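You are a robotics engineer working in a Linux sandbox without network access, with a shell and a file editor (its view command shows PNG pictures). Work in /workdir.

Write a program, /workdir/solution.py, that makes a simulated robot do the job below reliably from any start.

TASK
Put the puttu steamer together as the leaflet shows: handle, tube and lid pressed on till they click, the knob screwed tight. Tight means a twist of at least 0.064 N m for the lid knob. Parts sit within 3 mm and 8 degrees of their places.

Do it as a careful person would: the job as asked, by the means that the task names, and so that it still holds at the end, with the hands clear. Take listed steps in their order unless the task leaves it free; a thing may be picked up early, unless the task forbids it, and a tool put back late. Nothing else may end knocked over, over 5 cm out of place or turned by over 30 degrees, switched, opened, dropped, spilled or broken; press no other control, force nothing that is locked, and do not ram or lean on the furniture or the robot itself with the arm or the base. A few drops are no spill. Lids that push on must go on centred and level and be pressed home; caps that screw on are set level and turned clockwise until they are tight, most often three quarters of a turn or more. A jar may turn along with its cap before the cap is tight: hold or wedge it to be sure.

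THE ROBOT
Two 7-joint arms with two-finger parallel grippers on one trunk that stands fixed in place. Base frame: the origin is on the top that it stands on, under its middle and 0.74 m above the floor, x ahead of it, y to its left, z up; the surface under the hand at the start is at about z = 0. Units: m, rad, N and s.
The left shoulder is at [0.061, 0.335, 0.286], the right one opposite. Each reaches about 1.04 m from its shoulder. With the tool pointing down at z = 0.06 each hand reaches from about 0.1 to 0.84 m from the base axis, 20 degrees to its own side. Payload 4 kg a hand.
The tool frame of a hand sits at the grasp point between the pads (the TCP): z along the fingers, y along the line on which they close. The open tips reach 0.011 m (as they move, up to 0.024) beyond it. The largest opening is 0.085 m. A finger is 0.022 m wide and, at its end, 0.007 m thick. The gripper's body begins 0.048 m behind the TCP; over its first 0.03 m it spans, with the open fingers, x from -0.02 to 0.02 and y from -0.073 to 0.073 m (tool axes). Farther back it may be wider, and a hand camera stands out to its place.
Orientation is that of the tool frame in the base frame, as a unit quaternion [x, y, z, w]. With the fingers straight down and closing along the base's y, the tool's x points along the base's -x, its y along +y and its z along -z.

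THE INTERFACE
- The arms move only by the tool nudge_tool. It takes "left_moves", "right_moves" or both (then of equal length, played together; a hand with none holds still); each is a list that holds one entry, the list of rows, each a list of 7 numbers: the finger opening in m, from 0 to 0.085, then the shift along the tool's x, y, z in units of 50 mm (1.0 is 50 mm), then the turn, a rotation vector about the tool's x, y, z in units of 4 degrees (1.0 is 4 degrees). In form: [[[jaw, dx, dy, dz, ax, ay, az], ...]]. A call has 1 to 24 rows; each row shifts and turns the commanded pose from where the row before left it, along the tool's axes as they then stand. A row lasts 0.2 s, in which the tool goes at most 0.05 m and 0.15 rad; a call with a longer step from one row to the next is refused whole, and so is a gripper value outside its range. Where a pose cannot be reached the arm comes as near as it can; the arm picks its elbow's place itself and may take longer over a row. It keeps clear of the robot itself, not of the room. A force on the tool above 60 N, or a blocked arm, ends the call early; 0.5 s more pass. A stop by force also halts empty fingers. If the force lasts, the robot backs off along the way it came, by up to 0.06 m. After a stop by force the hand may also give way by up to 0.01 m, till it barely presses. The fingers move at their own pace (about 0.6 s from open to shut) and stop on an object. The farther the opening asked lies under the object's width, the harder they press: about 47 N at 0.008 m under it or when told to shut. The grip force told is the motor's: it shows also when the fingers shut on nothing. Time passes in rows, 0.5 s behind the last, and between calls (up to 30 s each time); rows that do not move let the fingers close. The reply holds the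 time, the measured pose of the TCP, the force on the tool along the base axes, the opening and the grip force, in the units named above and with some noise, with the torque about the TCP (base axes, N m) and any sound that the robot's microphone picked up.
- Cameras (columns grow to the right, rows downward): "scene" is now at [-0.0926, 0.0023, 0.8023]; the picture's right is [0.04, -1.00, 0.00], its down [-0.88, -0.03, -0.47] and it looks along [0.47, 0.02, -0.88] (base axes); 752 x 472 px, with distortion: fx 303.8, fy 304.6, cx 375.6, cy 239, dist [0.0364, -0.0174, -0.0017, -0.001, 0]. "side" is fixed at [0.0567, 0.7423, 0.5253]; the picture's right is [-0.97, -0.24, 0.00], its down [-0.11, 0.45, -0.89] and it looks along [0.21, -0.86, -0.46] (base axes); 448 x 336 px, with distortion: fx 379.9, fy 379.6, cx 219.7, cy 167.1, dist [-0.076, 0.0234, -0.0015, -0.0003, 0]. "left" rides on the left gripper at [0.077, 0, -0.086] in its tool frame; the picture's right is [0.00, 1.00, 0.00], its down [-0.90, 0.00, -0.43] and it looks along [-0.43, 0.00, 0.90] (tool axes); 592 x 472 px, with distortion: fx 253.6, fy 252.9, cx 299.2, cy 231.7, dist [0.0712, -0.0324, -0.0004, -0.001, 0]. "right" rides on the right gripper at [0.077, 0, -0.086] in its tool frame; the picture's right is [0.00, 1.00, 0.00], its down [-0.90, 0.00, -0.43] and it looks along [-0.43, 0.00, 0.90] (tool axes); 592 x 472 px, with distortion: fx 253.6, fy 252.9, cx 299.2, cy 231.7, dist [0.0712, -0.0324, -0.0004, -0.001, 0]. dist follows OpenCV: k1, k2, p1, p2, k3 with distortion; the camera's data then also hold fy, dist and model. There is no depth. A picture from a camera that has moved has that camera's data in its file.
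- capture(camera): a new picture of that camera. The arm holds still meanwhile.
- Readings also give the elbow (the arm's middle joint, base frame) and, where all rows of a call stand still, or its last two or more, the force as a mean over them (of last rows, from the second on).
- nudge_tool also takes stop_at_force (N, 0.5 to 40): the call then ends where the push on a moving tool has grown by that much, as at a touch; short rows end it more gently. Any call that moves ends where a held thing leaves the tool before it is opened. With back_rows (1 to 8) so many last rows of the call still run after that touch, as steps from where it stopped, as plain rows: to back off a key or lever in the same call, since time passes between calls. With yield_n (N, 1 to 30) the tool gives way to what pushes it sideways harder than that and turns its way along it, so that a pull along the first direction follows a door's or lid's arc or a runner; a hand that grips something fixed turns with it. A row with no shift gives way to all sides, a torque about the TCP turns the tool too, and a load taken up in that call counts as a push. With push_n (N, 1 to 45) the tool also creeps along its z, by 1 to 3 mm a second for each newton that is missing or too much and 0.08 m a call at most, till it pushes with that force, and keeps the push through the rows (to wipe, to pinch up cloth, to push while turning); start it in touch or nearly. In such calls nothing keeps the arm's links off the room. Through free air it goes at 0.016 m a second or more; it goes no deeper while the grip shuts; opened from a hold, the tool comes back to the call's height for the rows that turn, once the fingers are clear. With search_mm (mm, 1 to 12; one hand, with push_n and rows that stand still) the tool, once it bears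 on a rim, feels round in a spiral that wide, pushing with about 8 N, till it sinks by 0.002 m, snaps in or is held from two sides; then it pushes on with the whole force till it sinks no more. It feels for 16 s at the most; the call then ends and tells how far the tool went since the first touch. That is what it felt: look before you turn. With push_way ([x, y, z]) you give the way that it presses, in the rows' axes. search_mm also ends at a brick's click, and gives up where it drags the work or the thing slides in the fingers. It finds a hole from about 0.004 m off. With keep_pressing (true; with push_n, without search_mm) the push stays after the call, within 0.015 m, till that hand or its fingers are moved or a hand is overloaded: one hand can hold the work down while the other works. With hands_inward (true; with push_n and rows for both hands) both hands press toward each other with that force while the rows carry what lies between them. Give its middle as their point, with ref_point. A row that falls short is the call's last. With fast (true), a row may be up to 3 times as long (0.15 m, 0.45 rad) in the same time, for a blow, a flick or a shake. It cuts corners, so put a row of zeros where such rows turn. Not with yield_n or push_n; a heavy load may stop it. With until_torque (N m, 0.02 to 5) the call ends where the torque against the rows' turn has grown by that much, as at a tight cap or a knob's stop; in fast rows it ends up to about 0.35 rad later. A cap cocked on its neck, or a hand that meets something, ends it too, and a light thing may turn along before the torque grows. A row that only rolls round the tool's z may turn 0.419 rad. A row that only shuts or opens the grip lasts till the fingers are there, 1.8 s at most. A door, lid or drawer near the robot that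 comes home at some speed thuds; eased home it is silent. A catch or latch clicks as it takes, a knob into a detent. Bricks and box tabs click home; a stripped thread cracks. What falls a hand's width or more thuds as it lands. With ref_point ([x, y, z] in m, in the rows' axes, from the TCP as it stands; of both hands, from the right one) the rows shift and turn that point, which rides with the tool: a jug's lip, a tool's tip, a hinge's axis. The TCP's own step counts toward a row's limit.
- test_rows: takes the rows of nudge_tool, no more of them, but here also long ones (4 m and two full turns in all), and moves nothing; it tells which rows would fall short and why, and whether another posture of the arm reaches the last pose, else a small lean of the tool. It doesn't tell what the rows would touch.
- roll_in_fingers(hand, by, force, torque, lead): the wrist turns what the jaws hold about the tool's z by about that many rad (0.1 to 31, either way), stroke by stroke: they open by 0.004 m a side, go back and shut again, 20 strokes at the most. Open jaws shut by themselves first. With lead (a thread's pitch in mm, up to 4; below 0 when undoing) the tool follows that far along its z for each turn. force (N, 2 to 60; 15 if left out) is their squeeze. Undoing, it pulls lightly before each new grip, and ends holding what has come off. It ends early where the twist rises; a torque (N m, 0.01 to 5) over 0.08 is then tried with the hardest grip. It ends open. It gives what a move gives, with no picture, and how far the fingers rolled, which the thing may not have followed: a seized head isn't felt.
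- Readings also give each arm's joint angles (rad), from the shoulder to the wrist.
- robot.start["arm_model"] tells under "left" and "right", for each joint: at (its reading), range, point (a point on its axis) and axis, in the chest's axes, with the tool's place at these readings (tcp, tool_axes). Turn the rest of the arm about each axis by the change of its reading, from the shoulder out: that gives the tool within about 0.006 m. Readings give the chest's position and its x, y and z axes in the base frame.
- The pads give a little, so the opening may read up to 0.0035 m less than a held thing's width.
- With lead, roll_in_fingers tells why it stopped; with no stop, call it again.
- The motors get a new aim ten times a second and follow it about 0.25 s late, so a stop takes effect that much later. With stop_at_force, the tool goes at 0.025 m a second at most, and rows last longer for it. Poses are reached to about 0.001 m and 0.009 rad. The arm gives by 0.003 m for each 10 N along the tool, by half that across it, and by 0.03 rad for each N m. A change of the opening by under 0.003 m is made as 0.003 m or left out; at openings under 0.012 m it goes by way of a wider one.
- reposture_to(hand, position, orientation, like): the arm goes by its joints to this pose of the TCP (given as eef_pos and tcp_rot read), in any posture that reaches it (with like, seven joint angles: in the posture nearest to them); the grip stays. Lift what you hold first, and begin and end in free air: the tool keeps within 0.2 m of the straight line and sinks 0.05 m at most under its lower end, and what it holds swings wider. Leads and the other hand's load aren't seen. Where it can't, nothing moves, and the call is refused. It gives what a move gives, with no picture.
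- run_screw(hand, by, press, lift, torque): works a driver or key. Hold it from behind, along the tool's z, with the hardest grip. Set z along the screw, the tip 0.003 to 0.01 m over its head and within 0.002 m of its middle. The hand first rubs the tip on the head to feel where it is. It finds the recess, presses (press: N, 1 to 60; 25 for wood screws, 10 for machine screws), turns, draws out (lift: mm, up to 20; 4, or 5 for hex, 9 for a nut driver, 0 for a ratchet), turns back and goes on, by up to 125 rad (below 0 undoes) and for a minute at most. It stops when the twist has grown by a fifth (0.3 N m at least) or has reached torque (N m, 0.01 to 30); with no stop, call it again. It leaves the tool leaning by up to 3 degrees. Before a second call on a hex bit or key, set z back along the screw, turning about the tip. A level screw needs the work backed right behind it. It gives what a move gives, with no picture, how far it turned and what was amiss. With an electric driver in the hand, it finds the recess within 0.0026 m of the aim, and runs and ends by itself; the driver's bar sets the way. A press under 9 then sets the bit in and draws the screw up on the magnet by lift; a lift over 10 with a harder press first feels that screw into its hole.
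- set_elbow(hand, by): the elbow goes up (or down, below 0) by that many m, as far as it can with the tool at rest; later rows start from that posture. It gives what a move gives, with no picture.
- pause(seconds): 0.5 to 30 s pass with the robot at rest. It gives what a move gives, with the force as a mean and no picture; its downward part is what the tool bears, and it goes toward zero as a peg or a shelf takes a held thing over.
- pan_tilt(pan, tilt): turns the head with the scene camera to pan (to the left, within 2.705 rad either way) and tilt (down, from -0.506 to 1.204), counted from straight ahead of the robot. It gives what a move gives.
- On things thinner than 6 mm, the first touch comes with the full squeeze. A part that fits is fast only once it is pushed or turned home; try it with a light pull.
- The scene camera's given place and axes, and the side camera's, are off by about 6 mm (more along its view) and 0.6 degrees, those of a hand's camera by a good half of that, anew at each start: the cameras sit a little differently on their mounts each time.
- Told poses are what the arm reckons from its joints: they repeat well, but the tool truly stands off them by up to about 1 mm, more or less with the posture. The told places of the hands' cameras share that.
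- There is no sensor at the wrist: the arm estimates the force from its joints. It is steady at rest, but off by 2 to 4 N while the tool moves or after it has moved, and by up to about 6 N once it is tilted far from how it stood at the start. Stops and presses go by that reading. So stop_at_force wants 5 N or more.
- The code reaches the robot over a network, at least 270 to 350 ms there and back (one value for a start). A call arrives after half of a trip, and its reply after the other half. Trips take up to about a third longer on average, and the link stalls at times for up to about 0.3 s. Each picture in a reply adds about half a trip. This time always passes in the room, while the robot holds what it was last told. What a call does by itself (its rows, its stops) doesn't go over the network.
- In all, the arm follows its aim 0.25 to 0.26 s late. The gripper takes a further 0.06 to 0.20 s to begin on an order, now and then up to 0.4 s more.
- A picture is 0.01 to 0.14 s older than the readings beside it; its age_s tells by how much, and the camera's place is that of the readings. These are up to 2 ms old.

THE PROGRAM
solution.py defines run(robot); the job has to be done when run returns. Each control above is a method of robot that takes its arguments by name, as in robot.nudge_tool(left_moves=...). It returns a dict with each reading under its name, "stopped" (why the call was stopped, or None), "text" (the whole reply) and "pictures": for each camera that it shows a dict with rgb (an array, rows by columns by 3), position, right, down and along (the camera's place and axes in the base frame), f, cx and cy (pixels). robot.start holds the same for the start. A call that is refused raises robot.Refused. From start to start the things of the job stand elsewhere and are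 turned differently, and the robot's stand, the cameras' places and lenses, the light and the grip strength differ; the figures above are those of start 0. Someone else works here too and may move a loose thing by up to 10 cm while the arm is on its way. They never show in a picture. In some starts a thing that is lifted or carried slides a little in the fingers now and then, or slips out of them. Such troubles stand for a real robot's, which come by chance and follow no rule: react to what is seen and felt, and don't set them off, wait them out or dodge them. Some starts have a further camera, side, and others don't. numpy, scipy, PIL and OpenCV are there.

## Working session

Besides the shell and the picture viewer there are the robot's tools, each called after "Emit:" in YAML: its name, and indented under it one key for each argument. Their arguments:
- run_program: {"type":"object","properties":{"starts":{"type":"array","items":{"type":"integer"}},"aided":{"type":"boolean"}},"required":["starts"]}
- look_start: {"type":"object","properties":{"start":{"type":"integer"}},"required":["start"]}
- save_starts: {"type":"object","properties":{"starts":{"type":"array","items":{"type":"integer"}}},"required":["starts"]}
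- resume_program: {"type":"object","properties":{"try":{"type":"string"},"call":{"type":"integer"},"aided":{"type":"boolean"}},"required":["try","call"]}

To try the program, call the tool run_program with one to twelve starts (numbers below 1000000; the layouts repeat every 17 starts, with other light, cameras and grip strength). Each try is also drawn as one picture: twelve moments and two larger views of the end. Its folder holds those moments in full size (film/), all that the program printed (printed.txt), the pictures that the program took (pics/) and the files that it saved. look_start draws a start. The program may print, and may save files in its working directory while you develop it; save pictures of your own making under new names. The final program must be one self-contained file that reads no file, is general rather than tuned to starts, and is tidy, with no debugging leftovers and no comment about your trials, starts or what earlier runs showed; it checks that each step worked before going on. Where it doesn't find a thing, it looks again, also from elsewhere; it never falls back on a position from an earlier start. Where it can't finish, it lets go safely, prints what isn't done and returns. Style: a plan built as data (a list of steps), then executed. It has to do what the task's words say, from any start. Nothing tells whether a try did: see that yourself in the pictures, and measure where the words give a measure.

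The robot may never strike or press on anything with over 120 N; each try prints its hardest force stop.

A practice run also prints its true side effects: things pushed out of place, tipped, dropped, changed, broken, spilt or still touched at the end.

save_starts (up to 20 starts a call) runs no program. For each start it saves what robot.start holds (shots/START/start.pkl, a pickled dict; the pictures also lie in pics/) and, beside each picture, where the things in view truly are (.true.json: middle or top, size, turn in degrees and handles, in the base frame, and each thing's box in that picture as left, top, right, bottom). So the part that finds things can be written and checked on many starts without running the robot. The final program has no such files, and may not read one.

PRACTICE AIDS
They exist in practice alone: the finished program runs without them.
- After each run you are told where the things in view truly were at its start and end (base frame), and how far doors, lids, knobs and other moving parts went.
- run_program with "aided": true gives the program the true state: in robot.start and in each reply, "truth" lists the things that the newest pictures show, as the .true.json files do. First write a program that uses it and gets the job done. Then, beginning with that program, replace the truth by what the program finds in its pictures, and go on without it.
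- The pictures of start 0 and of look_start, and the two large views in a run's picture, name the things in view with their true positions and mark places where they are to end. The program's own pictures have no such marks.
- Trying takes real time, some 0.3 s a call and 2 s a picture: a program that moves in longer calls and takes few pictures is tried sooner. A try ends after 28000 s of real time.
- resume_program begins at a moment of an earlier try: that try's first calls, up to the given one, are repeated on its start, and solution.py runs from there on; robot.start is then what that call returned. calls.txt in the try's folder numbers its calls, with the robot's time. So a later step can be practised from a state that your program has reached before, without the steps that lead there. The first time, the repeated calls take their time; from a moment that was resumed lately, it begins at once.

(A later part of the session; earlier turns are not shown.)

```bash
cd /workdir && cat src/g_arm.py src/k_look.py
```

```text
# ---------------------------------------------------------------- moving the arms

ROOMY = 0.02
HEADROOM = 0.05

Load = namedtuple("Load", "name place grasp lay", defaults=(np.eye(3),))
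Reach = namedtuple("Reach", "cost q")
Option = namedtuple("Option", "cost arm grasp q stages")


class Arm:
    """One arm: its readings, what it holds, and moves that keep clear of the room and the other arm."""

    SWIVELS = (0.0, 0.35, -0.35, 0.7, -0.7, 1.1, -1.1)

    def __init__(self, rig, hand):
        self.rig, self.room, self.hand = rig, rig.room, hand
        start = rig.robot.start
        self.chain = Chain(start["arm_model"][hand], pose(start["chest position"], np.array(start["chest axes"]).T))
        self.side = np.sign(self.chain.shoulder[1])
        self.jaw, self.load, self.claim, self.aim = WIDEST, None, None, None
        rest = pose((0.40, self.side * 0.37, 0.53), frame((0.8, 0, -0.6), X))
        self.rest = self.chain.solve(rest[None], np.zeros(1), np.ones(1))[0][0]

    other = property(lambda self: next(a for a in self.rig.arms if a is not self))
    q = property(lambda self: np.array(self.reading("joint angles")))
    tool = property(lambda self: pose(self.reading("eef_pos"), Rotation.from_quat(self.reading("tcp_rot")).as_matrix()))
    width = property(lambda self: self.reading("gripper_width"))
    aimed = property(lambda self: self.tool if self.aim is None else self.aim)
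    held = property(lambda self: self.tool @ self.load.place)
    grasp = property(lambda self: self.load.grasp._replace(tool=inverse(self.load.place)))

    def reading(self, name):
        return self.rig.readings[f"{self.hand}_{name}"]

    def bulk(self, loaded=True):
        """The hand's balls in the tool's axes, with what it holds."""
        balls = hand_balls(round(self.width, 3))
        if self.load is None or not loaded:
            return balls
        skin = apply(self.load.place, SHAPES[self.load.name].skin(12 * MM))
        return np.vstack([balls, np.c_[skin, np.full(len(skin), 2 * MM)]])

    def balls(self, q=None, bulk=None):
        """All of the arm's balls in the base's axes, as it stands or in another posture."""
        joints, _, tools = self.chain.forward((self.q if q is None else q)[None])
        hand = carried(self.tool[None] if q is None else tools, self.bulk() if bulk is None else bulk)
        return np.vstack([arm_balls(joints)[0], hand[0]])

    def sweep(self, q, stages, bulk):
        """The balls that the arm takes up as it goes on from a posture through these poses."""
        postures = itertools.accumulate(stages, lambda q, T: self.chain.settle(q[None], T[None])[0][0], initial=q)
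        return np.vstack([self.balls(q, bulk) for q in postures])

    def obstacles(self, as_it_stands=False):
        """The rest of the robot; the other arm is taken to be at rest unless it has claimed a space."""
        other = self.other
        taken = other.balls() if as_it_stands else other.balls(other.rest) if other.claim is None else other.claim
        return np.vstack([self.rig.fixed, taken])

    def clearance(self, balls, obstacles, but=(), floor=HEADROOM):
        return np.minimum(self.room.clearance(balls, but, floor), apart(balls, obstacles))

    def link_room(self, joints, tools, obstacles):
        """The clearance of the upper arm and the forearm, also from the hand."""
        links = arm_balls(joints)
        palm = tools[:, None, :3, 3] - tools[:, None, :3, 2] * np.array([0.02, 0.09, 0.16])[:, None]
        fold = (length(palm[:, :, None] - links[:, None, :6, :3]) - 0.15).min((1, 2))
        return np.minimum(self.clearance(links[:, 2:], obstacles, floor=0).min(1), fold)

    def hand_room(self, tools, bulk, obstacles, but=(), floor=HEADROOM):
        """The clearance of the hand's bulk at each pose, told up to a little over what counts as roomy."""
        hulls, groups = bundles(bulk)
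        near = (self.clearance(carried(tools, hulls), obstacles, but, floor) < 1.5 * ROOMY)[:, groups]
        clear = np.full(near.shape, 1.5 * ROOMY)
        if near.any():
            clear[near] = self.clearance(carried(tools, bulk)[near], obstacles, but, floor)
        return np.minimum(clear.min(1), 1.5 * ROOMY)

    def raised(self, tools, bulk, obstacles):
        """Each pose lifted into free air, or as near to that as is worth the way."""
        lifts = np.arange(0, 0.16, 0.02)
        rises = shifted(tools[:, None], lifts[:, None] * Z)
        room = self.hand_room(rises.reshape(-1, 4, 4), bulk, obstacles).reshape(rises.shape[:2])
        return rises[np.arange(len(tools)), (np.minimum(room, ROOMY) - 0.04 * lifts).argmax(1)]

    def reach(self, goals, also=(), obstacles=None, since=None):
        """For each goal the cheapest posture that can go on through the poses in also, and its cost."""
        obstacles = self.obstacles() if obstacles is None else obstacles
        choices = np.array(list(itertools.product(range(len(goals)), self.SWIVELS, (1, -1)))).reshape(-1, 3)
        index = choices[:, 0].astype(int)
        q, ok = self.chain.solve(goals[index], choices[:, 1], choices[:, 2])
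        worst = np.full(len(q), np.inf)
        going = q.copy()
        for stage in (goals, *also):
            live = np.flatnonzero(ok)
            going[live], there = self.chain.settle(going[live], stage[index[live]], 0 if stage is goals else 5)
            joints, _, tools = self.chain.forward(going[live])
            margin = np.minimum((self.chain.slack(going[live]) - 0.06) / 0.25,
                                (self.link_room(joints, tools, obstacles) - ROOMY) / 0.03)
            ok[live] = there & (margin > 0) & (abs(going[live, 5]) > 0.15)
            worst[live] = np.minimum(worst[live], margin)
        way = abs(q - (self.q if since is None else since))
        cramped = np.clip(0.25 - self.chain.forward(q)[0][:, 5, 0], 0, None) + 0.1 * np.clip(abs(q[:, 4]) - 1.6, 0, None)
        cost = (0.5 * way.max(1) + 0.1 * way.sum(1) + 0.8 * choices[:, 1] ** 2 + 8 * cramped
                + 2 * np.clip(1 - worst, 0, 1))
        cost = np.where(ok, cost, np.inf).reshape(len(goals), 2 * len(self.SWIVELS))
        return Reach(cost.min(1), q[cost.argmin(1) + cost.shape[1] * np.arange(len(goals))])

    def options(self, grasp, tools, onward, but=(), leaving=False, since=None):
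        """The ways to come to one of these poses with open fingers and make a motion, or the reverse; best first."""
        obstacles, opened, shut = self.obstacles(), hand_balls(grasp.opening), hand_balls(grasp.width)
        for bulk, back in ((opened, 0), (shut, 0), (opened, 0.015), (opened, 0.035)):
            tools = tools[self.hand_room(backed(tools, back), bulk, obstacles, but, 0) > 0.8 * MM]
        tools = tools[self.hand_room(onward @ tools, shut, obstacles, but, 0) > 0.8 * MM]
        if not len(tools):
            return []
        narrow = np.clip(1 - self.hand_room(tools, opened, obstacles, (*but, "board"), -1) / 0.015, 0, 1)
        before = backed(tools, 0.05)
        stages = [self.raised(before, opened, obstacles), before, tools, onward @ tools][::-1 if leaving else 1]
        reach = self.reach(stages[0], stages[1:], obstacles, since)
        cost = grasp.cost + reach.cost + 4 * narrow
        return [Option(cost[k], self, grasp, reach.q[k], [stage[k] for stage in stages])
                for k in np.argsort(cost) if np.isfinite(cost[k])]

    def route(self, goal):
        """Postures that lead from here to the goal through free air, or None."""
        bulk, obstacles = self.bulk(), self.obstacles(True)

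        def room(q):
            joints, _, tools = self.chain.forward(q)
            return np.minimum(self.link_room(joints, tools, obstacles), self.hand_room(tools, bulk, obstacles))

        ends = np.array([self.q, goal])
        at_ends = room(ends)
        if at_ends[1] < 0:
            return None

        def free(a, b):
            q = np.linspace(a, b, 2 + int(abs(b - a) @ (25, 25, 20, 20, 15, 15, 5)))
            needed = np.clip(at_ends - 2 * MM + 0.05 * abs(q[:, None] - ends).max(2), None, ROOMY).min(1)
            return (room(q[::4]) > needed[::4]).all() and (room(q) > needed).all()

        tools = self.chain.forward(ends)[2]
        hints = [self.chain.settle(ends, shifted(tools, lift * Z))[0] for lift in (0.06, 0.14, 0.24)]
        return connect(*ends, free, hints, (self.chain.low + 0.08, self.chain.high - 0.08), self.rig.dice)

    def travel(self, goal, onward=()):
        """Go by the joints to a posture, if there is a way; the other arm makes room, also for the onward poses."""
        other = self.other
        if other.claim is None and apart(self.sweep(goal, onward, self.bulk()), other.balls()).min() < 0.05:
            other.park()
        return self.cross(goal) or (other.claim is None and other.park() and self.cross(goal))

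    def park(self):
        """Go to rest at the side; tells whether the arm moved."""
        return abs(self.q - self.rest).max() > 0.05 and self.cross(self.rest)

    def cross(self, goal):
        """Follow a route to a posture, planning anew if the arm strays from it; tells whether it got there."""
        for _ in range(3):
            route = self.route(goal)
            if route is None or self.follow(route):
                return route is not None
        return False

    def follow(self, route):
        stops = [route[0], *(q for a, b in itertools.pairwise(route)
                             for q in np.linspace(a, b, 2 + int(abs(b - a).max() / 0.9))[1:])]
        for here, there in itertools.pairwise(stops):
            if abs(self.q - here).max() > 0.4:
                return False
            self.swing_to(there)
        return True

    def swing_to(self, q, splits=2):
        T = self.chain.forward(q[None])[2][0]
        try:
            self.call("reposture_to", hand=self.hand, position=T[:3, 3].tolist(), like=q.tolist(),
                      orientation=Rotation.from_matrix(T[:3, :3]).as_quat().tolist())
            self.aim = T
        except self.rig.robot.Refused:
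            if splits:
                self.swing_to((self.q + q) / 2, splits - 1)
                self.swing_to(q, splits - 1)
            else:
                self.move(T)

    def move(self, goal, step=0.02, still=0, **options):
        """Take the tool straight to a pose; tells whether a touch ended the move."""
        start = self.aimed
        distance, angle = gap(start, goal)
        count = int(max(1, np.ceil(distance / step), np.ceil(angle / 0.1)))
        poses = [between(start, goal, k / count) for k in range(count + 1)]
        steps = [untwist(inverse(a) @ b) for a, b in itertools.pairwise(poses)] + [np.zeros(6)] * still
        rows = [[float(self.jaw), *(v[:3] / 0.05).tolist(), *(v[3:] / (4 * DEG)).tolist()] for v in steps]
        touched = any(self.call("nudge_tool", **{f"{self.hand}_moves": [rows[k:k + 24]]}, **options)
                      for k in range(0, len(rows), 24))
        self.aim = None if touched or "push_n" in options else goal
        return touched

    def place(self, goal):
        """Take the tool to a pose in free air as exactly as the arm can."""
        for _ in range(3):
            self.move(goal, 0.01)
            distance, angle = gap(self.tool, goal)
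            if distance < 0.9 * MM and angle < 0.6 * DEG:
                return
            self.aim = None

    def feel(self, goal, step=MM, force=6):
        """Move gently to a pose; tells whether a touch came first."""
        return self.move(goal, step, stop_at_force=force)

    def push(self, force, **options):
        """Press straight down."""
        self.move(self.aimed, still=3, push_n=force, push_way=(-self.tool[2, :3]).tolist(), **options)

    def centre_wrist(self):
        self.follow([self.q, np.r_[self.q[:6], 0]])

    def ease(self):
        """Take back what the arm gives under a downward push."""
        if self.reading("ft_force")[2] > 6:
            self.move(shifted(self.aimed, 0.25 * MM * self.reading("ft_force")[2] * Z))

    def grip(self, opening):
        self.jaw = opening
        self.move(self.aimed)

    def release(self, opening):
        self.ease()
        self.load = None
        self.grip(opening)

    def withdraw(self):
        """Leave a tight spot: an empty hand backs away along its fingers, then rises till it is free even to shut."""
        obstacles, self.claim = self.obstacles(True), None
        bulk = self.bulk() if self.load else np.vstack([self.bulk(), hand_balls(round(self.width / 2, 3)), hand_balls(0)])
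        with contextlib.suppress(OutOfReach):
            if self.load is None and self.hand_room(self.tool[None], bulk, obstacles)[0] < ROOMY / 2:
                self.move(backed(self.tool, 0.05))
            for _ in range(2):
                free = self.raised(self.tool[None], bulk, obstacles)[0]
                if gap(self.tool, free)[0] > MM:
                    self.move(free)

    def call(self, control, **arguments):
        """Run a control; tells whether it ended at a touch, and raises where it ended badly."""
        self.aim = None
        reply = self.rig.call(control, **arguments)
        stopped = reply["stopped"] or ""
        if self.load and ("left the tool" in stopped or self.width < 0.4 * self.load.grasp.width):
            name, self.load = self.load.name, None
            raise Trouble(f"the {name} left the fingers")
        if any("out of reach" in key for key in reply):
            raise OutOfReach(f"the {self.hand} arm fell short")
        faults = [key for key in reply if "leant on" in key]
        touched = "changed by as much" in stopped or "torque grew" in stopped
        if faults or (stopped and not touched and "left the tool" not in stopped and "search_mm" not in arguments):
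            raise Trouble(f"the {self.hand} arm stopped: {stopped or faults[0]}")
        return touched


def connect(start, goal, free, hints, limits, dice):
    """A free way between two postures: straight, by a pair of hinted postures, or where two random trees meet."""
    def shortened(way):
        if len(way) < 3:
            return way
        return way[:1] + shortened(way[next(k for k in range(len(way) - 1, 0, -1) if k == 1 or free(way[0], way[k])):])

    for way in ([start, goal], *([start, *np.clip(pair, *limits), goal] for pair in hints)):
        if all(free(a, b) for a, b in itertools.pairwise(way)):
            return shortened(way)
    trees = [[[start]], [[goal]]]
    for k in range(300):
        mine, theirs = trees[k % 2], trees[1 - k % 2]
        aim = np.clip(start + dice.random() * (goal - start) + dice.normal(0, 0.3 + k / 300, 7), *limits)
        branch = min(mine, key=lambda way: length(way[-1] - aim))
        tip = branch[-1] + (aim - branch[-1]) * min(1, dice.uniform(0.15, 0.9) / length(aim - branch[-1]))
        if not free(branch[-1], tip):
            continue
        mine.append(branch + [tip])
        meet = min(theirs, key=lambda way: length(way[-1] - tip))
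        if free(tip, meet[-1]):
            return shortened((mine[-1] + meet[::-1])[::1 if k % 2 == 0 else -1])
    return None


class Rig:
    """The robot's two arms, its newest readings and the sounds that it has heard."""

    def __init__(self, robot, room):
        self.robot, self.room = robot, room
        self.readings, self.sounds = dict(robot.start), []
        self.dice = np.random.default_rng(0)
        self.arms = [Arm(self, hand) for hand in HANDS]
        self.fixed = np.vstack([MAST, *(foot_balls(arm.chain) for arm in self.arms)])

    def call(self, control, **arguments):
        reply = getattr(self.robot, control)(**arguments)
        self.readings.update(reply)
        if reply.get("heard"):
            self.sounds.append(str(reply["heard"]))
        return reply


# ---------------------------------------------------------------- going to look

def directions(tilts, count):
    """Unit vectors at these angles from the vertical (in degrees), all round."""
    return np.array([np.cos(tilt * DEG) * Z + np.sin(tilt * DEG) * heading(2 * np.pi * k / count)
                     for tilt in tilts for k in range(count if tilt else 1)])


def unlike(views, target, angle=45 * DEG, roll=0):
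    """A wish for a camera that sees the target from another side than these views do, and rolled against them."""
    def wish(cameras):
        if not views:
            return 0
        aside = np.min([angle_between(cameras[:, :3, 3] - target, view.eye - target) for view in views], 0)
        rolled = np.min([angle_between(cameras[:, 2, :3], view.pose[2, :3]) for view in views], 0)
        return 8 * np.clip(angle - aside, 0, None) + 3 * np.clip(roll - rolled, 0, None)
    return wish


def broadside(name, T, otherwise):
    """Another wish and, for the handle at this pose, one to see it from its side, which shows which way up it is."""
    if name != "handle" or T is None:
        return otherwise
    return lambda cameras: otherwise(cameras) + 10 * (1 - abs(unit(apply(inverse(T), cameras[:, :3, 3]))[:, 1]))


class Cameras:
    """Takes pictures, and brings a hand's camera to where it sees a thing well."""

    def __init__(self, rig):
        self.rig, self.room = rig, rig.room
        self.mounts = {camera: np.eye(4) for camera in ("scene", *HANDS)}

    def snap(self, *cameras):
        self.rig.call("pause", seconds=0.5)
        return [self.view(self.rig.robot.capture(camera=camera)["pictures"][camera], camera) for camera in cameras]

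    def view(self, picture, camera):
        told = (self.rig.arms[HANDS.index(camera)].tool @ LENS if camera in HANDS
                else pose(picture["position"], frame(picture["along"], picture["right"])))
        fixed = self.rig.fixed
        balls = np.vstack([fixed[fixed[:, 2] < 0.4], *(arm.balls(bulk=arm.bulk(False)) for arm in self.rig.arms)])
        return View(picture, camera, told, self.mounts, balls)

    def look(self, target, distance, tilts, wish=None, name=None, arm=None):
        """A picture of the target from about this distance, by the nearest free hand; wish rates camera poses."""
        free = [arm for arm in self.rig.arms if arm.load is None and arm.claim is None]
        for arm in [arm] if arm else sorted(free, key=lambda arm: length(arm.chain.shoulder - target)):
            if self.aim(arm, target, distance, tilts, wish, name):
                if arm.other.claim is None and self.hidden(target, apply(arm.tool, LENS[:3, 3]), arm.other.balls(), name):
                    arm.other.park()
                return self.snap(arm.hand)[0]
        raise Trouble("no camera can get a view")

    def aim(self, arm, target, distance, tilts, wish, name):
        obstacles, rolls = arm.obstacles(), heading(np.arange(12) * 30 * DEG + 0.1)
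        eyes = target + np.vstack([directions(tilts, 12) * d for d in distance * np.array([1, 1.25, 1.6])])
        cameras = pose(eyes[:, None], frame(target - eyes[:, None], rolls)).reshape(-1, 4, 4)
        cost = [3 * length(eye - target) / distance + 6 * self.hidden(target, eye, obstacles, name) for eye in eyes]
        cost = np.repeat(cost, len(rolls)) + (wish(cameras) if wish else 0)
        tools = cameras @ inverse(LENS)
        for group in np.array_split(np.argsort(cost, kind="stable"), 1 + len(cost) // 300):
            group = group[arm.hand_room(tools[group], arm.bulk(), obstacles) > ROOMY + 2 * MM]
            reach = arm.reach(tools[group], obstacles=obstacles)
            best = np.argsort(reach.cost + cost[group])[:min(3, np.isfinite(reach.cost).sum())]
            if any(arm.travel(reach.q[k]) for k in best):
                return True
        return False

    def hidden(self, target, eye, balls, name):
        """The share of the target's surroundings that the robot or other things hide from the eye."""
        points = target + 15 * MM * np.array([0 * X, X, -X, Y, -Y])
        covered = screened(points, eye, balls)
        for _, shape, T in self.room.things(but=(name, "board")):
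            covered |= shape.hides(apply(inverse(T), points), apply(inverse(T), eye))
        return covered.mean()

    def glance(self):
        """The scene camera's view with the arms out of the way."""
        for arm in self.rig.arms:
            arm.park()
        return self.snap("scene")

    def roam(self):
        """Views of the whole table from the hands' cameras."""
        views = []
        for arm, (x, y) in itertools.product(self.rig.arms, ((0.15, 0.12), (0.45, 0.15), (0.45, 0.48), (0.15, 0.45))):
            with contextlib.suppress(Trouble):
                views.append(self.look(np.array([x, y * arm.side, 0]), 0.36, (0, 15, 30), arm=arm))
        return views
```

```bash
cd /workdir && cat src/m_hands.py src/e_hand.py src/d_kin.py
```

```text
# ---------------------------------------------------------------- taking, passing and setting down

Grasp = namedtuple("Grasp", "cost tool width opening")
Target = namedtuple("Target", "poses lift")

SPINS = np.array([turn(Z, angle) for angle in np.arange(24) * 15 * DEG])


def spins(name):
    """The turns about a thing's own axis that make no difference to it."""
    return SPINS[:1] if name in ("handle", "shaft") else SPINS


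@functools.cache
def grasps(name):
    """The ways to hold a thing, with the tool's pose in the thing's axes, the most wanted first."""
    found = []
    for pinch in PINCHES[name]:
        width, opening = pinch.width * MM, pinch.opening * MM
        for lean, side in itertools.product(pinch.leans, (1, -1)):
            way = rotation(pinch.closing * lean * DEG) @ pinch.way
            tool = pose(np.array(pinch.point) * MM - way * (fingertip(width) - pinch.bite * MM),
                        frame(way, side * np.cross(pinch.closing, way)))
            if way[2] < -0.5:
                lowest = apply(tool, hand_balls(width)[:, :3])[:, 2].min()
                tool = shifted(tool, max(0, 2.3 * MM - lowest) * Z)
            balls = carried(tool[None], hand_balls(opening))[0]
            if name not in SHAPES or (SHAPES[name].distance(balls[:, :3]) - balls[:, 3]).min() > 1.5 * MM:
                found.append(Grasp(pinch.cost + min(abs(lean - pinch.leans[0]), 90) / 25 + 0.4 * tool[2, 0],
                                   tool, width, opening))
    return sorted(found, key=lambda grasp: grasp.cost)


def cheapest(options):
    return min(options, key=lambda option: option.cost, default=None)


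class Hands:
    """Picks parts up, passes them from hand to hand and sets them down."""

    def __init__(self, rig, eyes):
        self.rig, self.room, self.eyes, self.arms = rig, rig.room, eyes, rig.arms

    def go(self, options):
        """Travel to the start of the first of these options that can be reached."""
        for option in options[:3]:
            if option.arm.travel(option.q, option.stages):
                return option
        raise NoWay("an arm finds no way")

    def leaves(self, arm, grasp, target, since=None):
        """The ways to bring a part in this grasp to its target and let go."""
        return arm.options(grasp, target.poses @ grasp.tool, pose(target.lift * Z), leaving=True, since=since)

    def choose(self, name, target):
        """The best way to take a part: to its target, else to the other hand, else only to a better spot."""
        direct, spare = [], []
        for grasp in grasps(name):
            if direct and grasp.cost + 2.5 > cheapest(direct).cost:
                break
            for arm in (arm for arm in self.arms if arm.claim is None):
                tools = self.room.poses[name] @ spins(name) @ grasp.tool
                for take in arm.options(grasp, tools, pose(0.08 * Z), (name,))[:1]:
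                    leave = cheapest(self.leaves(arm, grasp, target, take.q))
                    if leave:
                        direct.append(take._replace(cost=take.cost + leave.cost - grasp.cost))
                    else:
                        spare.append(take)
        passable = (take for take in sorted(spare, key=lambda take: take.cost)
                    if any(self.partners(take.arm.other, name, take.grasp, target)))
        if take := cheapest(direct) or next(passable, None) or cheapest(spare):
            return take
        raise Crowded(f"no hand can get at the {name}")

    def fetch(self, name, target, views):
        """Pick a part up; the arm that holds it."""
        take = self.choose(name, target)
        arm, grasp = take.arm, take.grasp._replace(tool=inverse(self.room.poses[name]) @ take.stages[2])
        arm.grip(grasp.opening)
        self.go([take])
        arm.move(take.stages[1])
        if views:
            self.eyes.confirm(name, views + self.eyes.snap(arm.hand))
        else:
            self.eyes.spot(name, *self.eyes.snap(arm.hand), within=0.015)
        self.close_on(arm, grasp, self.room.poses[name])
        T = self.room.poses.pop(name)
        arm.load = Load(name, inverse(arm.tool) @ T, grasp, T[:3, :3])
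        arm.move(shifted(arm.aimed, 0.03 * Z), 0.006)
        arm.withdraw()
        return arm

    def close_on(self, arm, grasp, T):
        """Bring the open fingers round a thing at this pose and shut them on it."""
        tool = T @ grasp.tool
        arm.place(backed(tool, 0.022))
        if arm.feel(tool, 0.004, 9) and gap(arm.tool, tool)[0] > 2.5 * MM:
            raise Trouble("the fingers met something on their way")
        arm.grip(0)
        if abs(arm.width - grasp.width) > 4 * MM:
            arm.grip(grasp.opening)
            raise Trouble("the fingers did not close on the thing as planned")

    def partners(self, taker, name, held, target):
        """The grasps with which an arm can take a part out of the other hand and bring it to its target."""
        giving = np.vstack([*carried(np.array([backed(held.tool, d) for d in (0, 0.02)]), hand_balls(held.opening)),
                            carried(held.tool[None], hand_balls(held.width))[0]])
        for grasp in grasps(name):
            tools = spins(name) @ grasp.tool
            room = np.min([apart(carried(backed(tools, back), hand_balls(opening)), giving).min(1) for back, opening in
                           ((0, grasp.width), (0, grasp.opening), (0.02, grasp.opening))], 0)
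            if room.max() > 2 * MM and self.leaves(taker, grasp, target):
                for k in np.argsort(-room)[:2]:
                    if room[k] > 2 * MM:
                        yield grasp._replace(tool=tools[k])

    def meeting(self, giver, grasp):
        """A posture for each arm in which the other hand faces the held part with this grasp, or None."""
        taker, fixed, opened = giver.other, self.rig.fixed, hand_balls(grasp.opening)
        places = np.array(list(itertools.product((0.28, 0.36, 0.44), (-0.15, 0, 0.15), (0.14, 0.22, 0.3, 0.38))))
        turns = frame(directions((90, 115, 140), 12)[:, None], directions((20, 70, 110, 160), 3)).reshape(-1, 3, 3)
        mine = pose(places[:, None], turns).reshape(-1, 4, 4)
        theirs = mine @ giver.load.place @ grasp.tool
        cost = 4 * mine[:, 2, 3] + sum(angle_between(tools[:, :3, 2], (0.3, -arm.side, -0.3)) ** 2
                                       for arm, tools in ((giver, mine), (taker, theirs)))
        for group in np.array_split(np.argsort(cost)[:3000], 10):
            group = group[giver.hand_room(backed(mine[group], 0.03), giver.bulk(), fixed) > ROOMY]
            group = group[giver.hand_room(mine[group], giver.bulk(), fixed) > ROOMY]
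            group = group[taker.hand_room(backed(theirs[group], 0.07), opened, fixed) > ROOMY]
            giving = giver.reach(mine[group], [backed(mine[group], 0.05)], fixed)
            taking = taker.reach(backed(theirs[group], 0.07), [theirs[group]], fixed)
            total = giving.cost + taking.cost + cost[group]
            for k in np.argsort(total)[:np.isfinite(total).sum()]:
                links = taker.sweep(taking.q[k], [theirs[group[k]]], opened[-20:])
                if apart(links, giver.balls(giving.q[k])).min() > ROOMY:
                    return giving.q[k], taking.q[k]
        return None

    def hand_over(self, giver, target):
        """Pass the held part to the other hand, which holds it in a better way; that hand's arm."""
        taker, name, held = giver.other, giver.load.name, giver.grasp
        plans = ((grasp, self.meeting(giver, grasp)) for grasp in self.partners(taker, name, held, target))
        grasp, postures = next((plan for plan in itertools.islice(plans, 6) if plan[1]), (None, None))
        if grasp is None or not giver.travel(postures[0]):
            raise Misheld(f"the hands cannot meet to pass the {name}")
        giver.claim = giver.balls()
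        taker.grip(grasp.opening)
        if not taker.travel(postures[1]):
            raise Misheld(f"the hands cannot meet to pass the {name}")
        self.eyes.gauge(giver, self.eyes.snap(*HANDS), steamer=False)
        taker.move(backed(giver.held @ grasp.tool, 0.04))
        self.eyes.gauge(giver, self.eyes.snap(*HANDS), steamer=False)
        self.close_on(taker, grasp, giver.held)
        taker.load = Load(name, inverse(taker.tool) @ giver.held, grasp)
        giver.release(held.opening)
        giver.withdraw()
        return taker

    def bring(self, arm, target):
        """Carry the held part to above its target; the option by which it goes on."""
        for _ in range(2):
            if options := self.leaves(arm, arm.grasp, target):
                return self.go(options)
            arm = self.hand_over(arm, target)
        raise Misheld(f"the {arm.load.name} cannot be brought to its place")

    def free_spot(self, name, side, lay=np.eye(3)):
        """A target where a part can lie in this way on the bare table, away from everything and on this side."""
        places = np.array(list(itertools.product(np.arange(0.25, 0.5, 0.02), np.arange(-0.5, 0.5, 0.02), [0])))
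        room = np.min([shape.distance(apply(inverse(T), places + 5 * MM * Z)) - (0.07 if other != "board" else 0)
                       for other, shape, T in self.room.things(but=(name,))], 0)
        room = np.minimum(room, np.minimum(places[:, 1] - self.room.right, self.room.left - places[:, 1]) - 0.08)
        merit = np.minimum(room, 0.06) - 0.05 * length(places - (0.4, 0.42 * side, 0))
        under = np.r_[(lay @ SHAPES[name].centre)[:2], (SHAPES[name].points @ lay[2]).min()]
        return Target(pose(places[merit.argmax()] + 7 * MM * Z) @ SPINS @ pose(-under, lay), 0.08)

    def set_down(self, arm, target):
        """Stand the held part on the table and let go."""
        option = self.bring(arm, target)
        arm, name = option.arm, option.arm.load.name
        arm.place(shifted(option.stages[1], 0.006 * Z))
        arm.feel(shifted(option.stages[1], -0.016 * Z))
        self.room.poses[name] = arm.held
        arm.release(option.grasp.opening)
        arm.withdraw()

    def put_aside(self, arm):
        """Set the held part down on a free spot: upright if this hand can do that, else as it lay."""
        targets = [self.free_spot(arm.load.name, side, lay)
                   for lay in (np.eye(3), arm.load.lay) for side in (arm.side, 0, -arm.side)]
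        self.set_down(arm, next((target for target in targets if self.leaves(arm, arm.grasp, target)), targets[0]))


# ---------------------------------------------------------------- the robot's bulk, as balls (x, y, z, radius)

WIDEST = 0.085
LENS = pose((0.077, 0, -0.086), frame((-0.43, 0, 0.90), Y))


def beads(a, b, count):
    return np.linspace(a, b, count, dtype=float)


def fingertip(opening):
    """How far the fingertips reach beyond the TCP at this opening."""
    return np.sqrt(0.06 ** 2 - (opening / 2 - 0.005) ** 2) - 0.0358


@functools.cache
def hand_balls(opening):
    """The gripper with its camera and the wrist's last link, in the tool's axes."""
    s, tip = opening / 2 / MM, fingertip(opening) / MM
    swung = np.arctan2(tip + 32, s - 5) - np.arctan2(43, 37.5)
    knee = (30.6 + 31.7 * np.cos(swung - 0.12), -83 + 31.7 * np.sin(swung - 0.12))
    finger = [[(x, s + y, tip, 0) for x in (-11, -5.5, 0, 5.5, 11) for y in (0, 7)]]
    for x in (-7.5, 0, 7.5):
        finger.append(beads((x, s + 3.5, tip - 3.5, 3.5), (x, s + 3.5, tip - 33, 3.5), 6))
    for side in (-1, 1):
        finger += [beads((2 * side, s + 7, tip - 21, 6), (5 * side, s + 15, tip - 44, 9), 3),
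                   beads((13 * side, s + 8, tip - 45, 7), (13 * side, 13, -72, 7), 5),
                   beads((7 * side, s + 25, tip - 51, 8), (7 * side, *knee, 9), 5)]
    finger = np.vstack(finger)
    body = [[(x, y, -67, 15) for x in (-14, 14) for y in (-14, 0, 14)],
            [(0, y, -80, 23) for y in (-22, 22)], beads((0, 0, -100, 41), (0, 0, -255, 42), 6),
            [(-44, y, z, 15) for y in (-8, 8) for z in (-86, -104)], beads((40, 0, -102, 9), (65, 0, -102, 9), 3),
            beads((80, 0, -93, 19), (86, 0, -105, 19), 2), [(54, y, -146, 21) for y in (-32, -11, 11, 32)]]
    return np.vstack([finger, finger * (1, -1, 1, 1), *body]) * MM


def arm_balls(joints):
    """The upper arm and the forearm, from the joints' places of each posture."""
    shoulder, elbow, wrist = joints[:, 1, None], joints[:, 3, None], joints[:, 5, None]
    centres = np.concatenate([shoulder + np.linspace(0.2, 1, 7)[:, None] * (elbow - shoulder),
                              elbow + np.linspace(1 / 6, 1, 6)[:, None] * (wrist - elbow)], 1)
    radii = np.array([66, 66, 62, 62, 62, 66, 68, 62, 55, 48, 46, 54, 58]) * MM
    return np.concatenate([centres, np.broadcast_to(radii[:, None], (len(joints), len(radii), 1))], 2)


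def carried(tools, balls):
    """Balls given in the tool's axes, for each of the tool's poses."""
    centres = balls[:, :3] @ tools[:, :3, :3].transpose(0, 2, 1) + tools[:, None, :3, 3]
    return np.concatenate([centres, np.broadcast_to(balls[:, 3:], (len(tools), len(balls), 1))], 2)


def bundles(balls):
    """Larger balls that each hold a group of neighbours, and the group of each given ball."""
    return split_up(np.ascontiguousarray(balls).tobytes())


@functools.lru_cache(64)
def split_up(data):
    balls = np.frombuffer(data).reshape(-1, 4)
    hulls, groups, waiting = [], np.zeros(len(balls), int), [np.arange(len(balls))]
    while waiting:
        members = waiting.pop()
        centres, radii = balls[members, :3], balls[members, 3]
        low, high = centres.min(0), centres.max(0)
        size = (length(centres - (low + high) / 2) + radii).max()
        if size < max(0.05, 1.3 * radii.max()) or len(members) < 6:
            groups[members] = len(hulls)
            hulls.append(np.r_[(low + high) / 2, size])
        else:
            lower = (centres < (low + high) / 2)[:, np.argmax(high - low)]
            waiting += [members[lower], members[~lower]]
    return np.array(hulls), groups


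def foot_balls(chain):
    x, y, z = chain.shoulder
    return np.vstack([beads((x, y, 0, 0.049), (x, y, 0.15, 0.05), 6), beads((x, y, 0.19, 0.06), (x, y, z, 0.066), 3)])


MAST = np.vstack([[(0, 0, 0.03, 0.06), (0.035, 0, 0.12, 0.045), (-0.08, 0, 0.82, 0.11)],
                  beads((-0.01, 0, 0.1, 0.045), (-0.06, 0, 0.75, 0.045), 14)])


# ---------------------------------------------------------------- the arms' kinematics

def about(axis, angles):
    """Rotation matrices about one axis for an array of angles."""
    K = np.array([[0, -axis[2], axis[1]], [axis[2], 0, -axis[0]], [-axis[1], axis[0], 0]])
    return np.eye(3) + np.sin(angles)[:, None, None] * K + (1 - np.cos(angles))[:, None, None] * (K @ K)


def wrap(a):
    return (a + np.pi) % (2 * np.pi) - np.pi


class Chain:
    """A seven-joint arm whose joints turn about z and y in turn when it stands upright."""

    def __init__(self, model, chest):
        self.points = apply(chest, model["point"])
        self.axes = unit(np.array(model["axis"]) @ chest[:3, :3].T)
        self.tool = chest @ pose(model["tcp"], frame(model["tool_axes"][2], model["tool_axes"][0]))
        self.low, self.high = np.array(model["range"]).T
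        self.low[1] = -0.8  # with the shoulder leant farther back, the arm picks postures of its own
        points, axes, tool = self.forward(-np.array([model["at"]]))
        self.points, self.axes, self.tool = points[0], axes[0], tool[0]
        self.signs = np.sign([axis @ (Y if k % 2 else Z) for k, axis in enumerate(self.axes)])
        self.shoulder = np.r_[self.points[0, :2], self.points[1, 2]]
        self.upper, self.lower, self.hand = np.diff(np.r_[self.points[1::2, 2], self.tool[2, 3]])

    def forward(self, q):
        """Joint places, joint axes and the tool's pose for each row of joint angles."""
        R, p = np.tile(np.eye(3), (len(q), 1, 1)), np.zeros((len(q), 3))
        points, axes = [], []
        for k in range(7):
            points.append(R @ self.points[k] + p)
            axes.append(R @ self.axes[k])
            R = R @ about(self.axes[k], q[:, k])
            p = points[-1] - R @ self.points[k]
        tool = np.tile(np.eye(4), (len(q), 1, 1))
        tool[:, :3, :3], tool[:, :3, 3] = R @ self.tool[:3, :3], R @ self.tool[:3, 3] + p
        return np.stack(points, 1), np.stack(axes, 1), tool

    def settle(self, q, goals, rounds=5):
        """The postures nearest to q that reach the goals, and which of them do."""
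        for k in range(rounds + 1):
            points, axes, tool = self.forward(q)
            spin = 0.5 * np.cross(tool[:, :3, :3], goals[:, :3, :3], axis=1).sum(2)
            error = np.c_[goals[:, :3, 3] - tool[:, :3, 3], spin]
            if k == rounds:
                return q, abs(error).max(1) < 1e-3
            J = np.concatenate([np.cross(axes, tool[:, None, :3, 3] - points), axes], 2)
            step = J @ np.linalg.solve(J.transpose(0, 2, 1) @ J + 2e-5 * np.eye(6), error[..., None])
            q = q + np.clip(step[..., 0], -0.4, 0.4)

    def solve(self, goals, swivel, flip):
        """Postures for the goals, the elbow swung from its top by swivel, the wrist bent by flip's sign."""
        reach = goals[:, :3, 3] - self.hand * goals[:, :3, 2] - self.shoulder
        d, way = np.linalg.norm(reach, axis=1), unit(reach)
        along = np.clip((self.upper ** 2 - self.lower ** 2 + d * d) / (2 * d), -self.upper, self.upper)
        top = unit(Z - way * way[:, 2:])
        out = top * np.cos(swivel)[:, None] + np.cross(way, top) * np.sin(swivel)[:, None]
        elbow = way * along[:, None] + out * np.sqrt(self.upper ** 2 - along ** 2)[:, None]
        u, w = unit(elbow), unit(reach - elbow)
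        hinge = np.cross(out, way) * self.signs[3]
        R = np.stack([np.cross(hinge, u), hinge, u], 2)
        front = np.where(np.sum(u[:, :2] * way[:, :2], 1) > 0, 1, -1)
        bend = angle_between(u, w) * self.signs[3]
        wrist = (R @ about(Y, bend)).transpose(0, 2, 1) @ goals[:, :3, :3] @ self.tool[:3, :3].T
        q = np.column_stack([*self.euler(R, front * self.signs[3]), bend, *self.euler(wrist, flip)])
        q, ok = self.settle(q * self.signs, goals)
        return wrap(q), ok

    @staticmethod
    def euler(R, sign):
        return (np.arctan2(sign * R[:, 1, 2], sign * R[:, 0, 2]), sign * np.arccos(np.clip(R[:, 2, 2], -1, 1)),
                np.arctan2(sign * R[:, 2, 1], -sign * R[:, 2, 0]))

    def slack(self, q):
        """How far each posture is from the nearest joint limit."""
        return np.minimum(q - self.low, self.high - q).min(-1)
```

```bash
cd /workdir && cat src/b_solids.py src/h_view.py; cat dev/build.sh
```

```text
# ---------------------------------------------------------------- solids

class Outline:
    """A plane figure (loops of corners, in m, solid on their left) with its signed distance."""

    RIM = 25 * MM

    def __init__(self, *loops):
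        self.loops = [np.asarray(loop, float) for loop in loops]
        corners = np.vstack(self.loops)
        self.low, self.high = corners.min(0) - self.RIM, corners.max(0) + self.RIM
        self.cell = max(0.2 * MM, np.sqrt(np.prod(self.high - self.low)) / 500)
        solid = np.zeros(np.ceil((self.high - self.low) / self.cell).astype(int)[::-1] + 2, np.uint8)
        cv2.fillPoly(solid, [np.round((loop - self.low) / self.cell * 16).astype(np.int32)
                             for loop in self.loops], 1, shift=4)
        outside, inside = (cv2.distanceTransform(m, cv2.DIST_L2, cv2.DIST_MASK_PRECISE)
                           for m in (1 - solid, solid))
        self.table = np.where(solid, 1 - inside, outside) * self.cell

    def distance(self, q):
        near = np.clip(q, self.low, self.high)
        cell = ((near - self.low) / self.cell + 0.5).astype(int)
        d, beyond = self.table[cell[..., 1], cell[..., 0]], length(q - near)
        return np.where(beyond > 0, np.sqrt(d * d + beyond * (beyond + 2 * self.RIM)), d)


def outward(a, b):
    d = unit(b - a)
    return np.stack([d[..., 1], -d[..., 0]], -1)


def spaced(a, b, pitch):
    count = int(np.ceil(length(b - a) / pitch))
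    return a + np.outer((np.arange(count) + 0.5) / count, b - a)


class Lathe:
    """A solid of revolution about z, from the (radius, height) corners of its section in mm."""

    def __init__(self, section):
        self.a = np.array(section, float) * MM
        self.b = np.roll(self.a, -1, 0)
        self.outline = Outline(np.where(self.a[:, :1] > 0, self.a, self.a - [5 * MM, 0]))

    def distance(self, p):
        return self.outline.distance(np.stack([np.hypot(p[..., 0], p[..., 1]), p[..., 2]], -1))

    @functools.cache
    def lines(self, pitch):
        """Rows of (angle, radius, height, normals before and after) on the rims, and of points on the flanks."""
        rims, flanks = [], []
        normals = outward(self.a, self.b)
        for a, b, before, n in zip(self.a, self.b, np.roll(normals, 1, 0), normals):
            if a[0] > 0:
                angles = np.linspace(0, 2 * np.pi, max(12, int(2 * np.pi * a[0] / pitch)), endpoint=False)
                rims += [(angle, *a, *before, *n) for angle in angles]
            if min(a[0], b[0]) > 0 and n[0] > 0.1:
                flanks += [(*p, *n) for p in spaced(a, b, pitch)]
        return np.array(rims).T, np.array(flanks).T

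    def edges(self, eye, pitch):
        """Points, directions and outward normals of the sharp rims, and of the outline seen from eye."""
        (angle, r, z, ar, az, br, bz), (fr, fz, nr, nz) = self.lines(pitch)
        out = eye[0] * np.cos(angle) + eye[1] * np.sin(angle) - r
        grazed = (ar * out + az * (eye[2] - z)) * (br * out + bz * (eye[2] - z)) < 0
        keep = grazed | (ar * br + az * bz < np.cos(35 * DEG))
        found = [self.ring(angle[keep], r[keep], z[keep], unit(np.c_[ar + br, az + bz][keep]).T)]
        c = (nr * fr - nz * (eye[2] - fz)) / (nr * max(np.hypot(*eye[:2]), 1e-6))
        ok = abs(c) < 0.98
        for side in (-1, 1):
            angle = np.arctan2(eye[1], eye[0]) + side * np.arccos(c[ok])
            found.append(self.ring(angle, fr[ok], fz[ok], (nr[ok], nz[ok]), (-nz[ok], nr[ok])))
        return [np.vstack(column) for column in zip(*found)]

    @staticmethod
    def ring(angle, r, z, normal=(0, 0), way=None):
        c, s, one = np.cos(angle), np.sin(angle), np.ones_like(angle)
        along = (-s, c, 0 * one) if way is None else (way[0] * c, way[0] * s, way[1] * one)
        return [np.column_stack(v) for v in
                ((r * c, r * s, z * one), along, (normal[0] * c, normal[0] * s, normal[1] * one))]

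    def skin(self, pitch):
        section = np.vstack([self.a] + [spaced(a, b, pitch) for a, b in zip(self.a, self.b) if a[0] + b[0] > 0])
        return np.vstack([self.ring(np.linspace(0, 2 * np.pi, 1 + int(2 * np.pi * r / pitch), False), r, z)[0]
                          for r, z in section])

    def pieces(self, pitch):
        """Sets of points whose hulls together hold the solid."""
        points = self.skin(pitch)
        cuts = np.linspace(points[:, 2].min(), points[:, 2].max(), 2 + len(self.a) // 5)
        return [points[(points[:, 2] > a - pitch) & (points[:, 2] < b + pitch)] for a, b in itertools.pairwise(cuts)]


class Prism:
    """A plane figure (loops of corners in mm) drawn out along z between two heights in mm."""

    def __init__(self, loops, low, high):
        self.outline = Outline(*(np.array(loop, float) * MM for loop in loops))
        self.low, self.high = low * MM, high * MM

    def distance(self, p):
        flat = self.outline.distance(p[..., :2])
        tall = np.maximum(self.low - p[..., 2], p[..., 2] - self.high)
        return np.minimum(np.maximum(flat, tall), 0) + np.hypot(np.maximum(flat, 0), np.maximum(tall, 0))

    @functools.cache
    def lines(self, pitch):
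        found = []
        for loop in self.outline.loops:
            for before, a, b in zip(np.roll(loop, 1, 0), loop, np.roll(loop, -1, 0)):
                n, m = np.r_[outward(a, b), 0], np.r_[outward(before, a), 0]
                lines = [(np.r_[a, self.low], np.r_[b, self.low], n - Z),
                         (np.r_[a, self.high], np.r_[b, self.high], n + Z)]
                if np.cross(m, n)[2] > 0.5:
                    lines.append((np.r_[a, self.low], np.r_[a, self.high], n + m))
                found += [(p, unit(q1 - q0), unit(normal))
                          for q0, q1, normal in lines for p in spaced(q0, q1, pitch)]
        return list(np.array(found).transpose(1, 0, 2))

    def edges(self, eye, pitch):
        return self.lines(pitch)

    def skin(self, pitch):
        corners = np.vstack(self.outline.loops)
        spans = zip(np.r_[corners.min(0), self.low], np.r_[corners.max(0), self.high])
        grid = np.stack(np.meshgrid(*(np.linspace(a, b, 2 + int((b - a) / pitch)) for a, b in spans)), -1)
        grid = grid.reshape(-1, 3)
        return np.vstack([grid[abs(self.distance(grid) + pitch / 2) < pitch / 2 + self.outline.cell],
                          self.lines(pitch)[0]])

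    def pieces(self, pitch):
        return [np.vstack([self.lines(pitch)[0], *([(*p, self.low), (*p, self.high)] for p in self.outline.loops[0])])]


class Rounded:
    """A prism grown by a radius in mm, so that it shows no edges but its outline."""

    def __init__(self, core, radius):
        self.core, self.radius = core, radius * MM

    def distance(self, p):
        return self.core.distance(p) - self.radius

    def edges(self, eye, pitch):
        points, ways, normals = self.core.lines(pitch)
        out = unit(np.cross(ways, eye - points))
        facing = np.sum(out * normals, 1)
        out, keep = out * np.sign(facing)[:, None], abs(facing) > np.cos(45 * DEG)
        return (points + self.radius * out)[keep], ways[keep], out[keep]

    def grown(self, points):
        slopes = [self.distance(points + MM * axis) - self.distance(points - MM * axis) for axis in np.eye(3)]
        return points + self.radius * unit(np.column_stack(slopes))

    def skin(self, pitch):
        return self.grown(self.core.skin(pitch))

    def pieces(self, pitch):
        return [self.grown(piece) for piece in self.core.pieces(pitch)]


def rectangle(x0, x1, y0, y1):
    return [(x0, y0), (x1, y0), (x1, y1), (x0, y1)]


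def block(x0, x1, y0, y1, z0, z1):
    return Prism([rectangle(x0, x1, y0, y1)], z0, z1)


class Moved:
    """A solid at a pose."""

    def __init__(self, solid, T):
        self.solid, self.T, self.back = solid, T, inverse(T)

    def distance(self, p):
        return self.solid.distance(apply(self.back, p))

    def edges(self, eye, pitch):
        points, ways, normals = self.solid.edges(apply(self.back, eye), pitch)
        return apply(self.T, points), ways @ self.T[:3, :3].T, normals @ self.T[:3, :3].T

    def skin(self, pitch):
        return apply(self.T, self.solid.skin(pitch))

    def pieces(self, pitch):
        return [apply(self.T, piece) for piece in self.solid.pieces(pitch)]


class Shape:
    """A rigid thing made of solids."""

    def __init__(self, *solids, pitch=4 * MM):
        self.solids, self.skins = solids, {}
        self.points = self.skin(pitch)
        self.corners = [piece for s in solids for piece in s.pieces(2 * pitch)]
        self.centre = (self.points.min(0) + self.points.max(0)) / 2
        self.radius = length(self.points - self.centre).max() + MM

    def distance(self, p):
        return np.min([s.distance(p) for s in self.solids], 0)

    def edges(self, eye, pitch):
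        return [np.vstack(column) for column in zip(*(s.edges(eye, pitch) for s in self.solids))]

    def skin(self, pitch):
        if pitch not in self.skins:
            self.skins[pitch] = np.vstack([s.skin(pitch) for s in self.solids])
        return self.skins[pitch]

    def pieces(self, pitch):
        return self.corners

    def hides(self, points, eye):
        """Which points have some of this shape between them and the eye (all in its own axes)."""
        way = unit(eye - points)
        mid = np.sum((self.centre - points) * way, 1)
        room = self.radius ** 2 - np.sum((self.centre - points) ** 2, 1) + mid ** 2
        half = np.sqrt(np.maximum(room, 0))
        t, end = np.maximum(mid - half, 0), np.minimum(mid + half, length(eye - points))
        hidden = np.zeros(len(points), bool)
        live = np.flatnonzero((room > 0) & (t < end))
        for step in range(40):
            if not len(live):
                break
            d = self.distance(points[live] + way[live] * t[live, None])
            hidden[live] = d <= 0
            t[live] += np.maximum(d, (0.6 + 0.1 * step) * MM)
            live = live[(d > 0) & (t[live] < end[live])]
        return hidden


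# ---------------------------------------------------------------- pictures

class View:
    """A picture with its camera's data and the robot's balls as they then stood."""

    def __init__(self, picture, camera, told, mounts, balls):
        self.camera, self.told, self.mounts = camera, told, mounts
        self.image = cv2.GaussianBlur(picture["rgb"].astype(np.float32), (0, 0), 0.6)
        self.size = np.array(self.image.shape[1::-1])
        self.focal = np.array([picture["f"], picture.get("fy", picture["f"])])
        self.centre = np.array([picture["cx"], picture["cy"]])
        self.lens = np.array(picture.get("dist", np.zeros(5)), float)
        self.balls = balls[length(balls[:, :3] - apply(told, -5 * MM * Z)) > balls[:, 3] + 16 * MM]

    pose = property(lambda self: self.told @ self.mounts[self.camera])
    eye = property(lambda self: self.pose[:3, 3])

    def project(self, points, camera=None):
        """The pixels of these points; those far outside the field of view get pixels outside the picture."""
        p = apply(inverse(self.pose if camera is None else camera), points)
        x, y = np.moveaxis(p[..., :2] / np.maximum(p[..., 2:], 1e-4), -1, 0)
        r = np.minimum(x * x + y * y, 2.5)
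        k1, k2, p1, p2, k3 = self.lens
        gain = 1 + r * (k1 + r * (k2 + r * k3))
        x, y = np.clip(x, -2, 2), np.clip(y, -2, 2)
        bent = (x * gain + 2 * p1 * x * y + p2 * (r + 2 * x * x), y * gain + p1 * (r + 2 * y * y) + 2 * p2 * x * y)
        return np.stack(bent, -1) * self.focal + self.centre

    def rays(self, pixels):
        K = np.array([[self.focal[0], 0, self.centre[0]], [0, self.focal[1], self.centre[1]], [0, 0, 1]])
        flat = cv2.undistortPoints(np.array(pixels, float).reshape(-1, 1, 2), K, self.lens).reshape(-1, 2)
        return unit(np.c_[flat, np.ones(len(flat))] @ self.pose[:3, :3].T)

    def onto(self, pixels, height):
        """Where the rays through these pixels meet a level plane."""
        rays = self.rays(pixels)
        return self.eye + rays * (height - self.eye[2]) / np.minimum(rays[:, 2:], -0.02)

    def shows(self, points, border=4):
        """Which points are in the picture and not behind the robot."""
        pixels = self.project(points)
        inside = ((pixels > border) & (pixels < self.size - 1 - border)).all(-1)
        return inside & ~screened(points, self.eye, self.balls)

    @staticmethod
    def sample(layer, pixels, way=cv2.INTER_LINEAR, border=cv2.BORDER_CONSTANT):
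        return cv2.remap(layer, np.ascontiguousarray(pixels, np.float32), None, way, borderMode=border)

    def contrast(self):
        """The change of colour from pixel to pixel that makes a clear edge."""
        grain = np.median(length(np.diff(self.image[::4], axis=1)))
        return max(0.1 * np.percentile(self.image[::4, ::4], 70), 5 * grain)

    def spread_out(self, measure):
        """A layer over the whole picture, from a measure taken at every third pixel."""
        pixels = np.stack(np.meshgrid(*(np.arange(1, side + 1, 3) for side in self.size)), -1)
        coarse = np.float32(measure(pixels.reshape(-1, 2))).reshape(pixels.shape[:2])
        return cv2.resize(coarse, None, fx=3, fy=3)[:self.size[1], :self.size[0]]

    def unmasked(self):
        """One where the picture shows something other than the robot."""
        offsets = self.balls[:, :3] - self.eye
        cones = np.cos(np.arcsin(np.minimum((self.balls[:, 3] + 3 * MM) / length(offsets), 0.9)) + 0.015)
        axes = np.float32(unit(offsets) / cones[:, None]).T
        return self.spread_out(lambda pixels: (np.float32(self.rays(pixels)) @ axes).max(1) < 1)

    def within(self, low, high):
        """One where the picture looks onto the table's plane between two corners."""
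        def inside(pixels):
            places = self.onto(pixels, 0)[:, :2]
            return ((places > low) & (places < high)).all(1)
        return self.spread_out(inside)

    def cover(self, shape, T):
        """One inside the rough outline of a shape."""
        layer = np.zeros(self.size[::-1], np.float32)
        for corners in shape.corners:
            hull = cv2.convexHull(np.int32(np.round(self.project(apply(T, corners)))))
            cv2.fillConvexPoly(layer, hull, 1)
            cv2.polylines(layer, [hull], True, 1, 4)
        return layer

    def finishes(self):
        """For each finish, how much each pixel looks like it; the table's green sets the white balance."""
        red, green, blue = np.moveaxis(np.log(cv2.GaussianBlur(self.image, (0, 0), 0.6) + 4), -1, 0)
        pink, warm, light = (red + blue) / 2 - green, (red - blue) / 2, (red + green + blue) / 3
        table = (self.unmasked * self.within((0, -0.55), (0.65, 0.6)) > 0.9) & (warm < 0.15)
        table = table & (pink < np.percentile(pink[table], 10) + 0.04) if table.sum() > 500 else pink < -0.08
        pink, warm, light = (layer - np.median(layer[table]) if table.any() else layer for layer in (pink, warm, light))
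        cool, grey, red = 1 - ramp(warm, 0.13, 0.2), ramp(pink, 0.04, 0.09), pink + warm
        brown = (1 - cool) * ramp(red - 0.3 * light, 0.5, 0.62)
        ground = (1 - cool * grey) * (1 - brown) * self.unmasked
        shade = blurred(ground * light, 24) + 0.02 * np.average(light, weights=ground + 1e-6)
        light = light - shade / (blurred(ground, 24) + 0.02)
        orange = ramp(red + 0.25 * np.minimum(light, 0), 0.46, 0.58)
        found = {"table": cool * (1 - grey), "orange": orange, "brown": brown * (1 - 0.4 * orange),
                 "board": (1 - cool) * (1 - brown) * ramp(light, -1.0, -0.6), "paper": cool * grey,
                 "steel": cool * grey * (0.5 + 0.5 * ramp(light, -0.7, -0.3)),
                 "black": np.maximum(cool * grey * (0.5 + 0.5 * ramp(-light, 0.0, 0.35)),
                                     ramp(-light, 0.8, 1.2) * (1 - ramp(red, 0.38, 0.48)))}
        return {name: np.float32(layer) for name, layer in found.items()}


def ramp(x, low, high):
    return np.clip((x - low) / (high - low), 0, 1)


def blurred(layer, width):
    small = cv2.resize(np.float32(layer), None, fx=0.25, fy=0.25, interpolation=cv2.INTER_AREA)
    return cv2.resize(cv2.GaussianBlur(small, (0, 0), width / 4), layer.shape[::-1])


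def screened(points, eye, balls, margin=1.5 * MM):
    """Which points have one of the balls between them and the eye."""
    centres, way = balls[:, :3] - eye, points - eye
    along = np.clip(unit(way) @ centres.T, 0, length(way)[:, None])
    off = np.sum(centres ** 2, 1) - 2 * along * (unit(way) @ centres.T) + along ** 2
    return (off < (balls[:, 3] + margin) ** 2).any(1)
#!/bin/bash
# usage: dev/build.sh [extra files appended]
cd /workdir; cat src/*.py "$@" > solution.py
```

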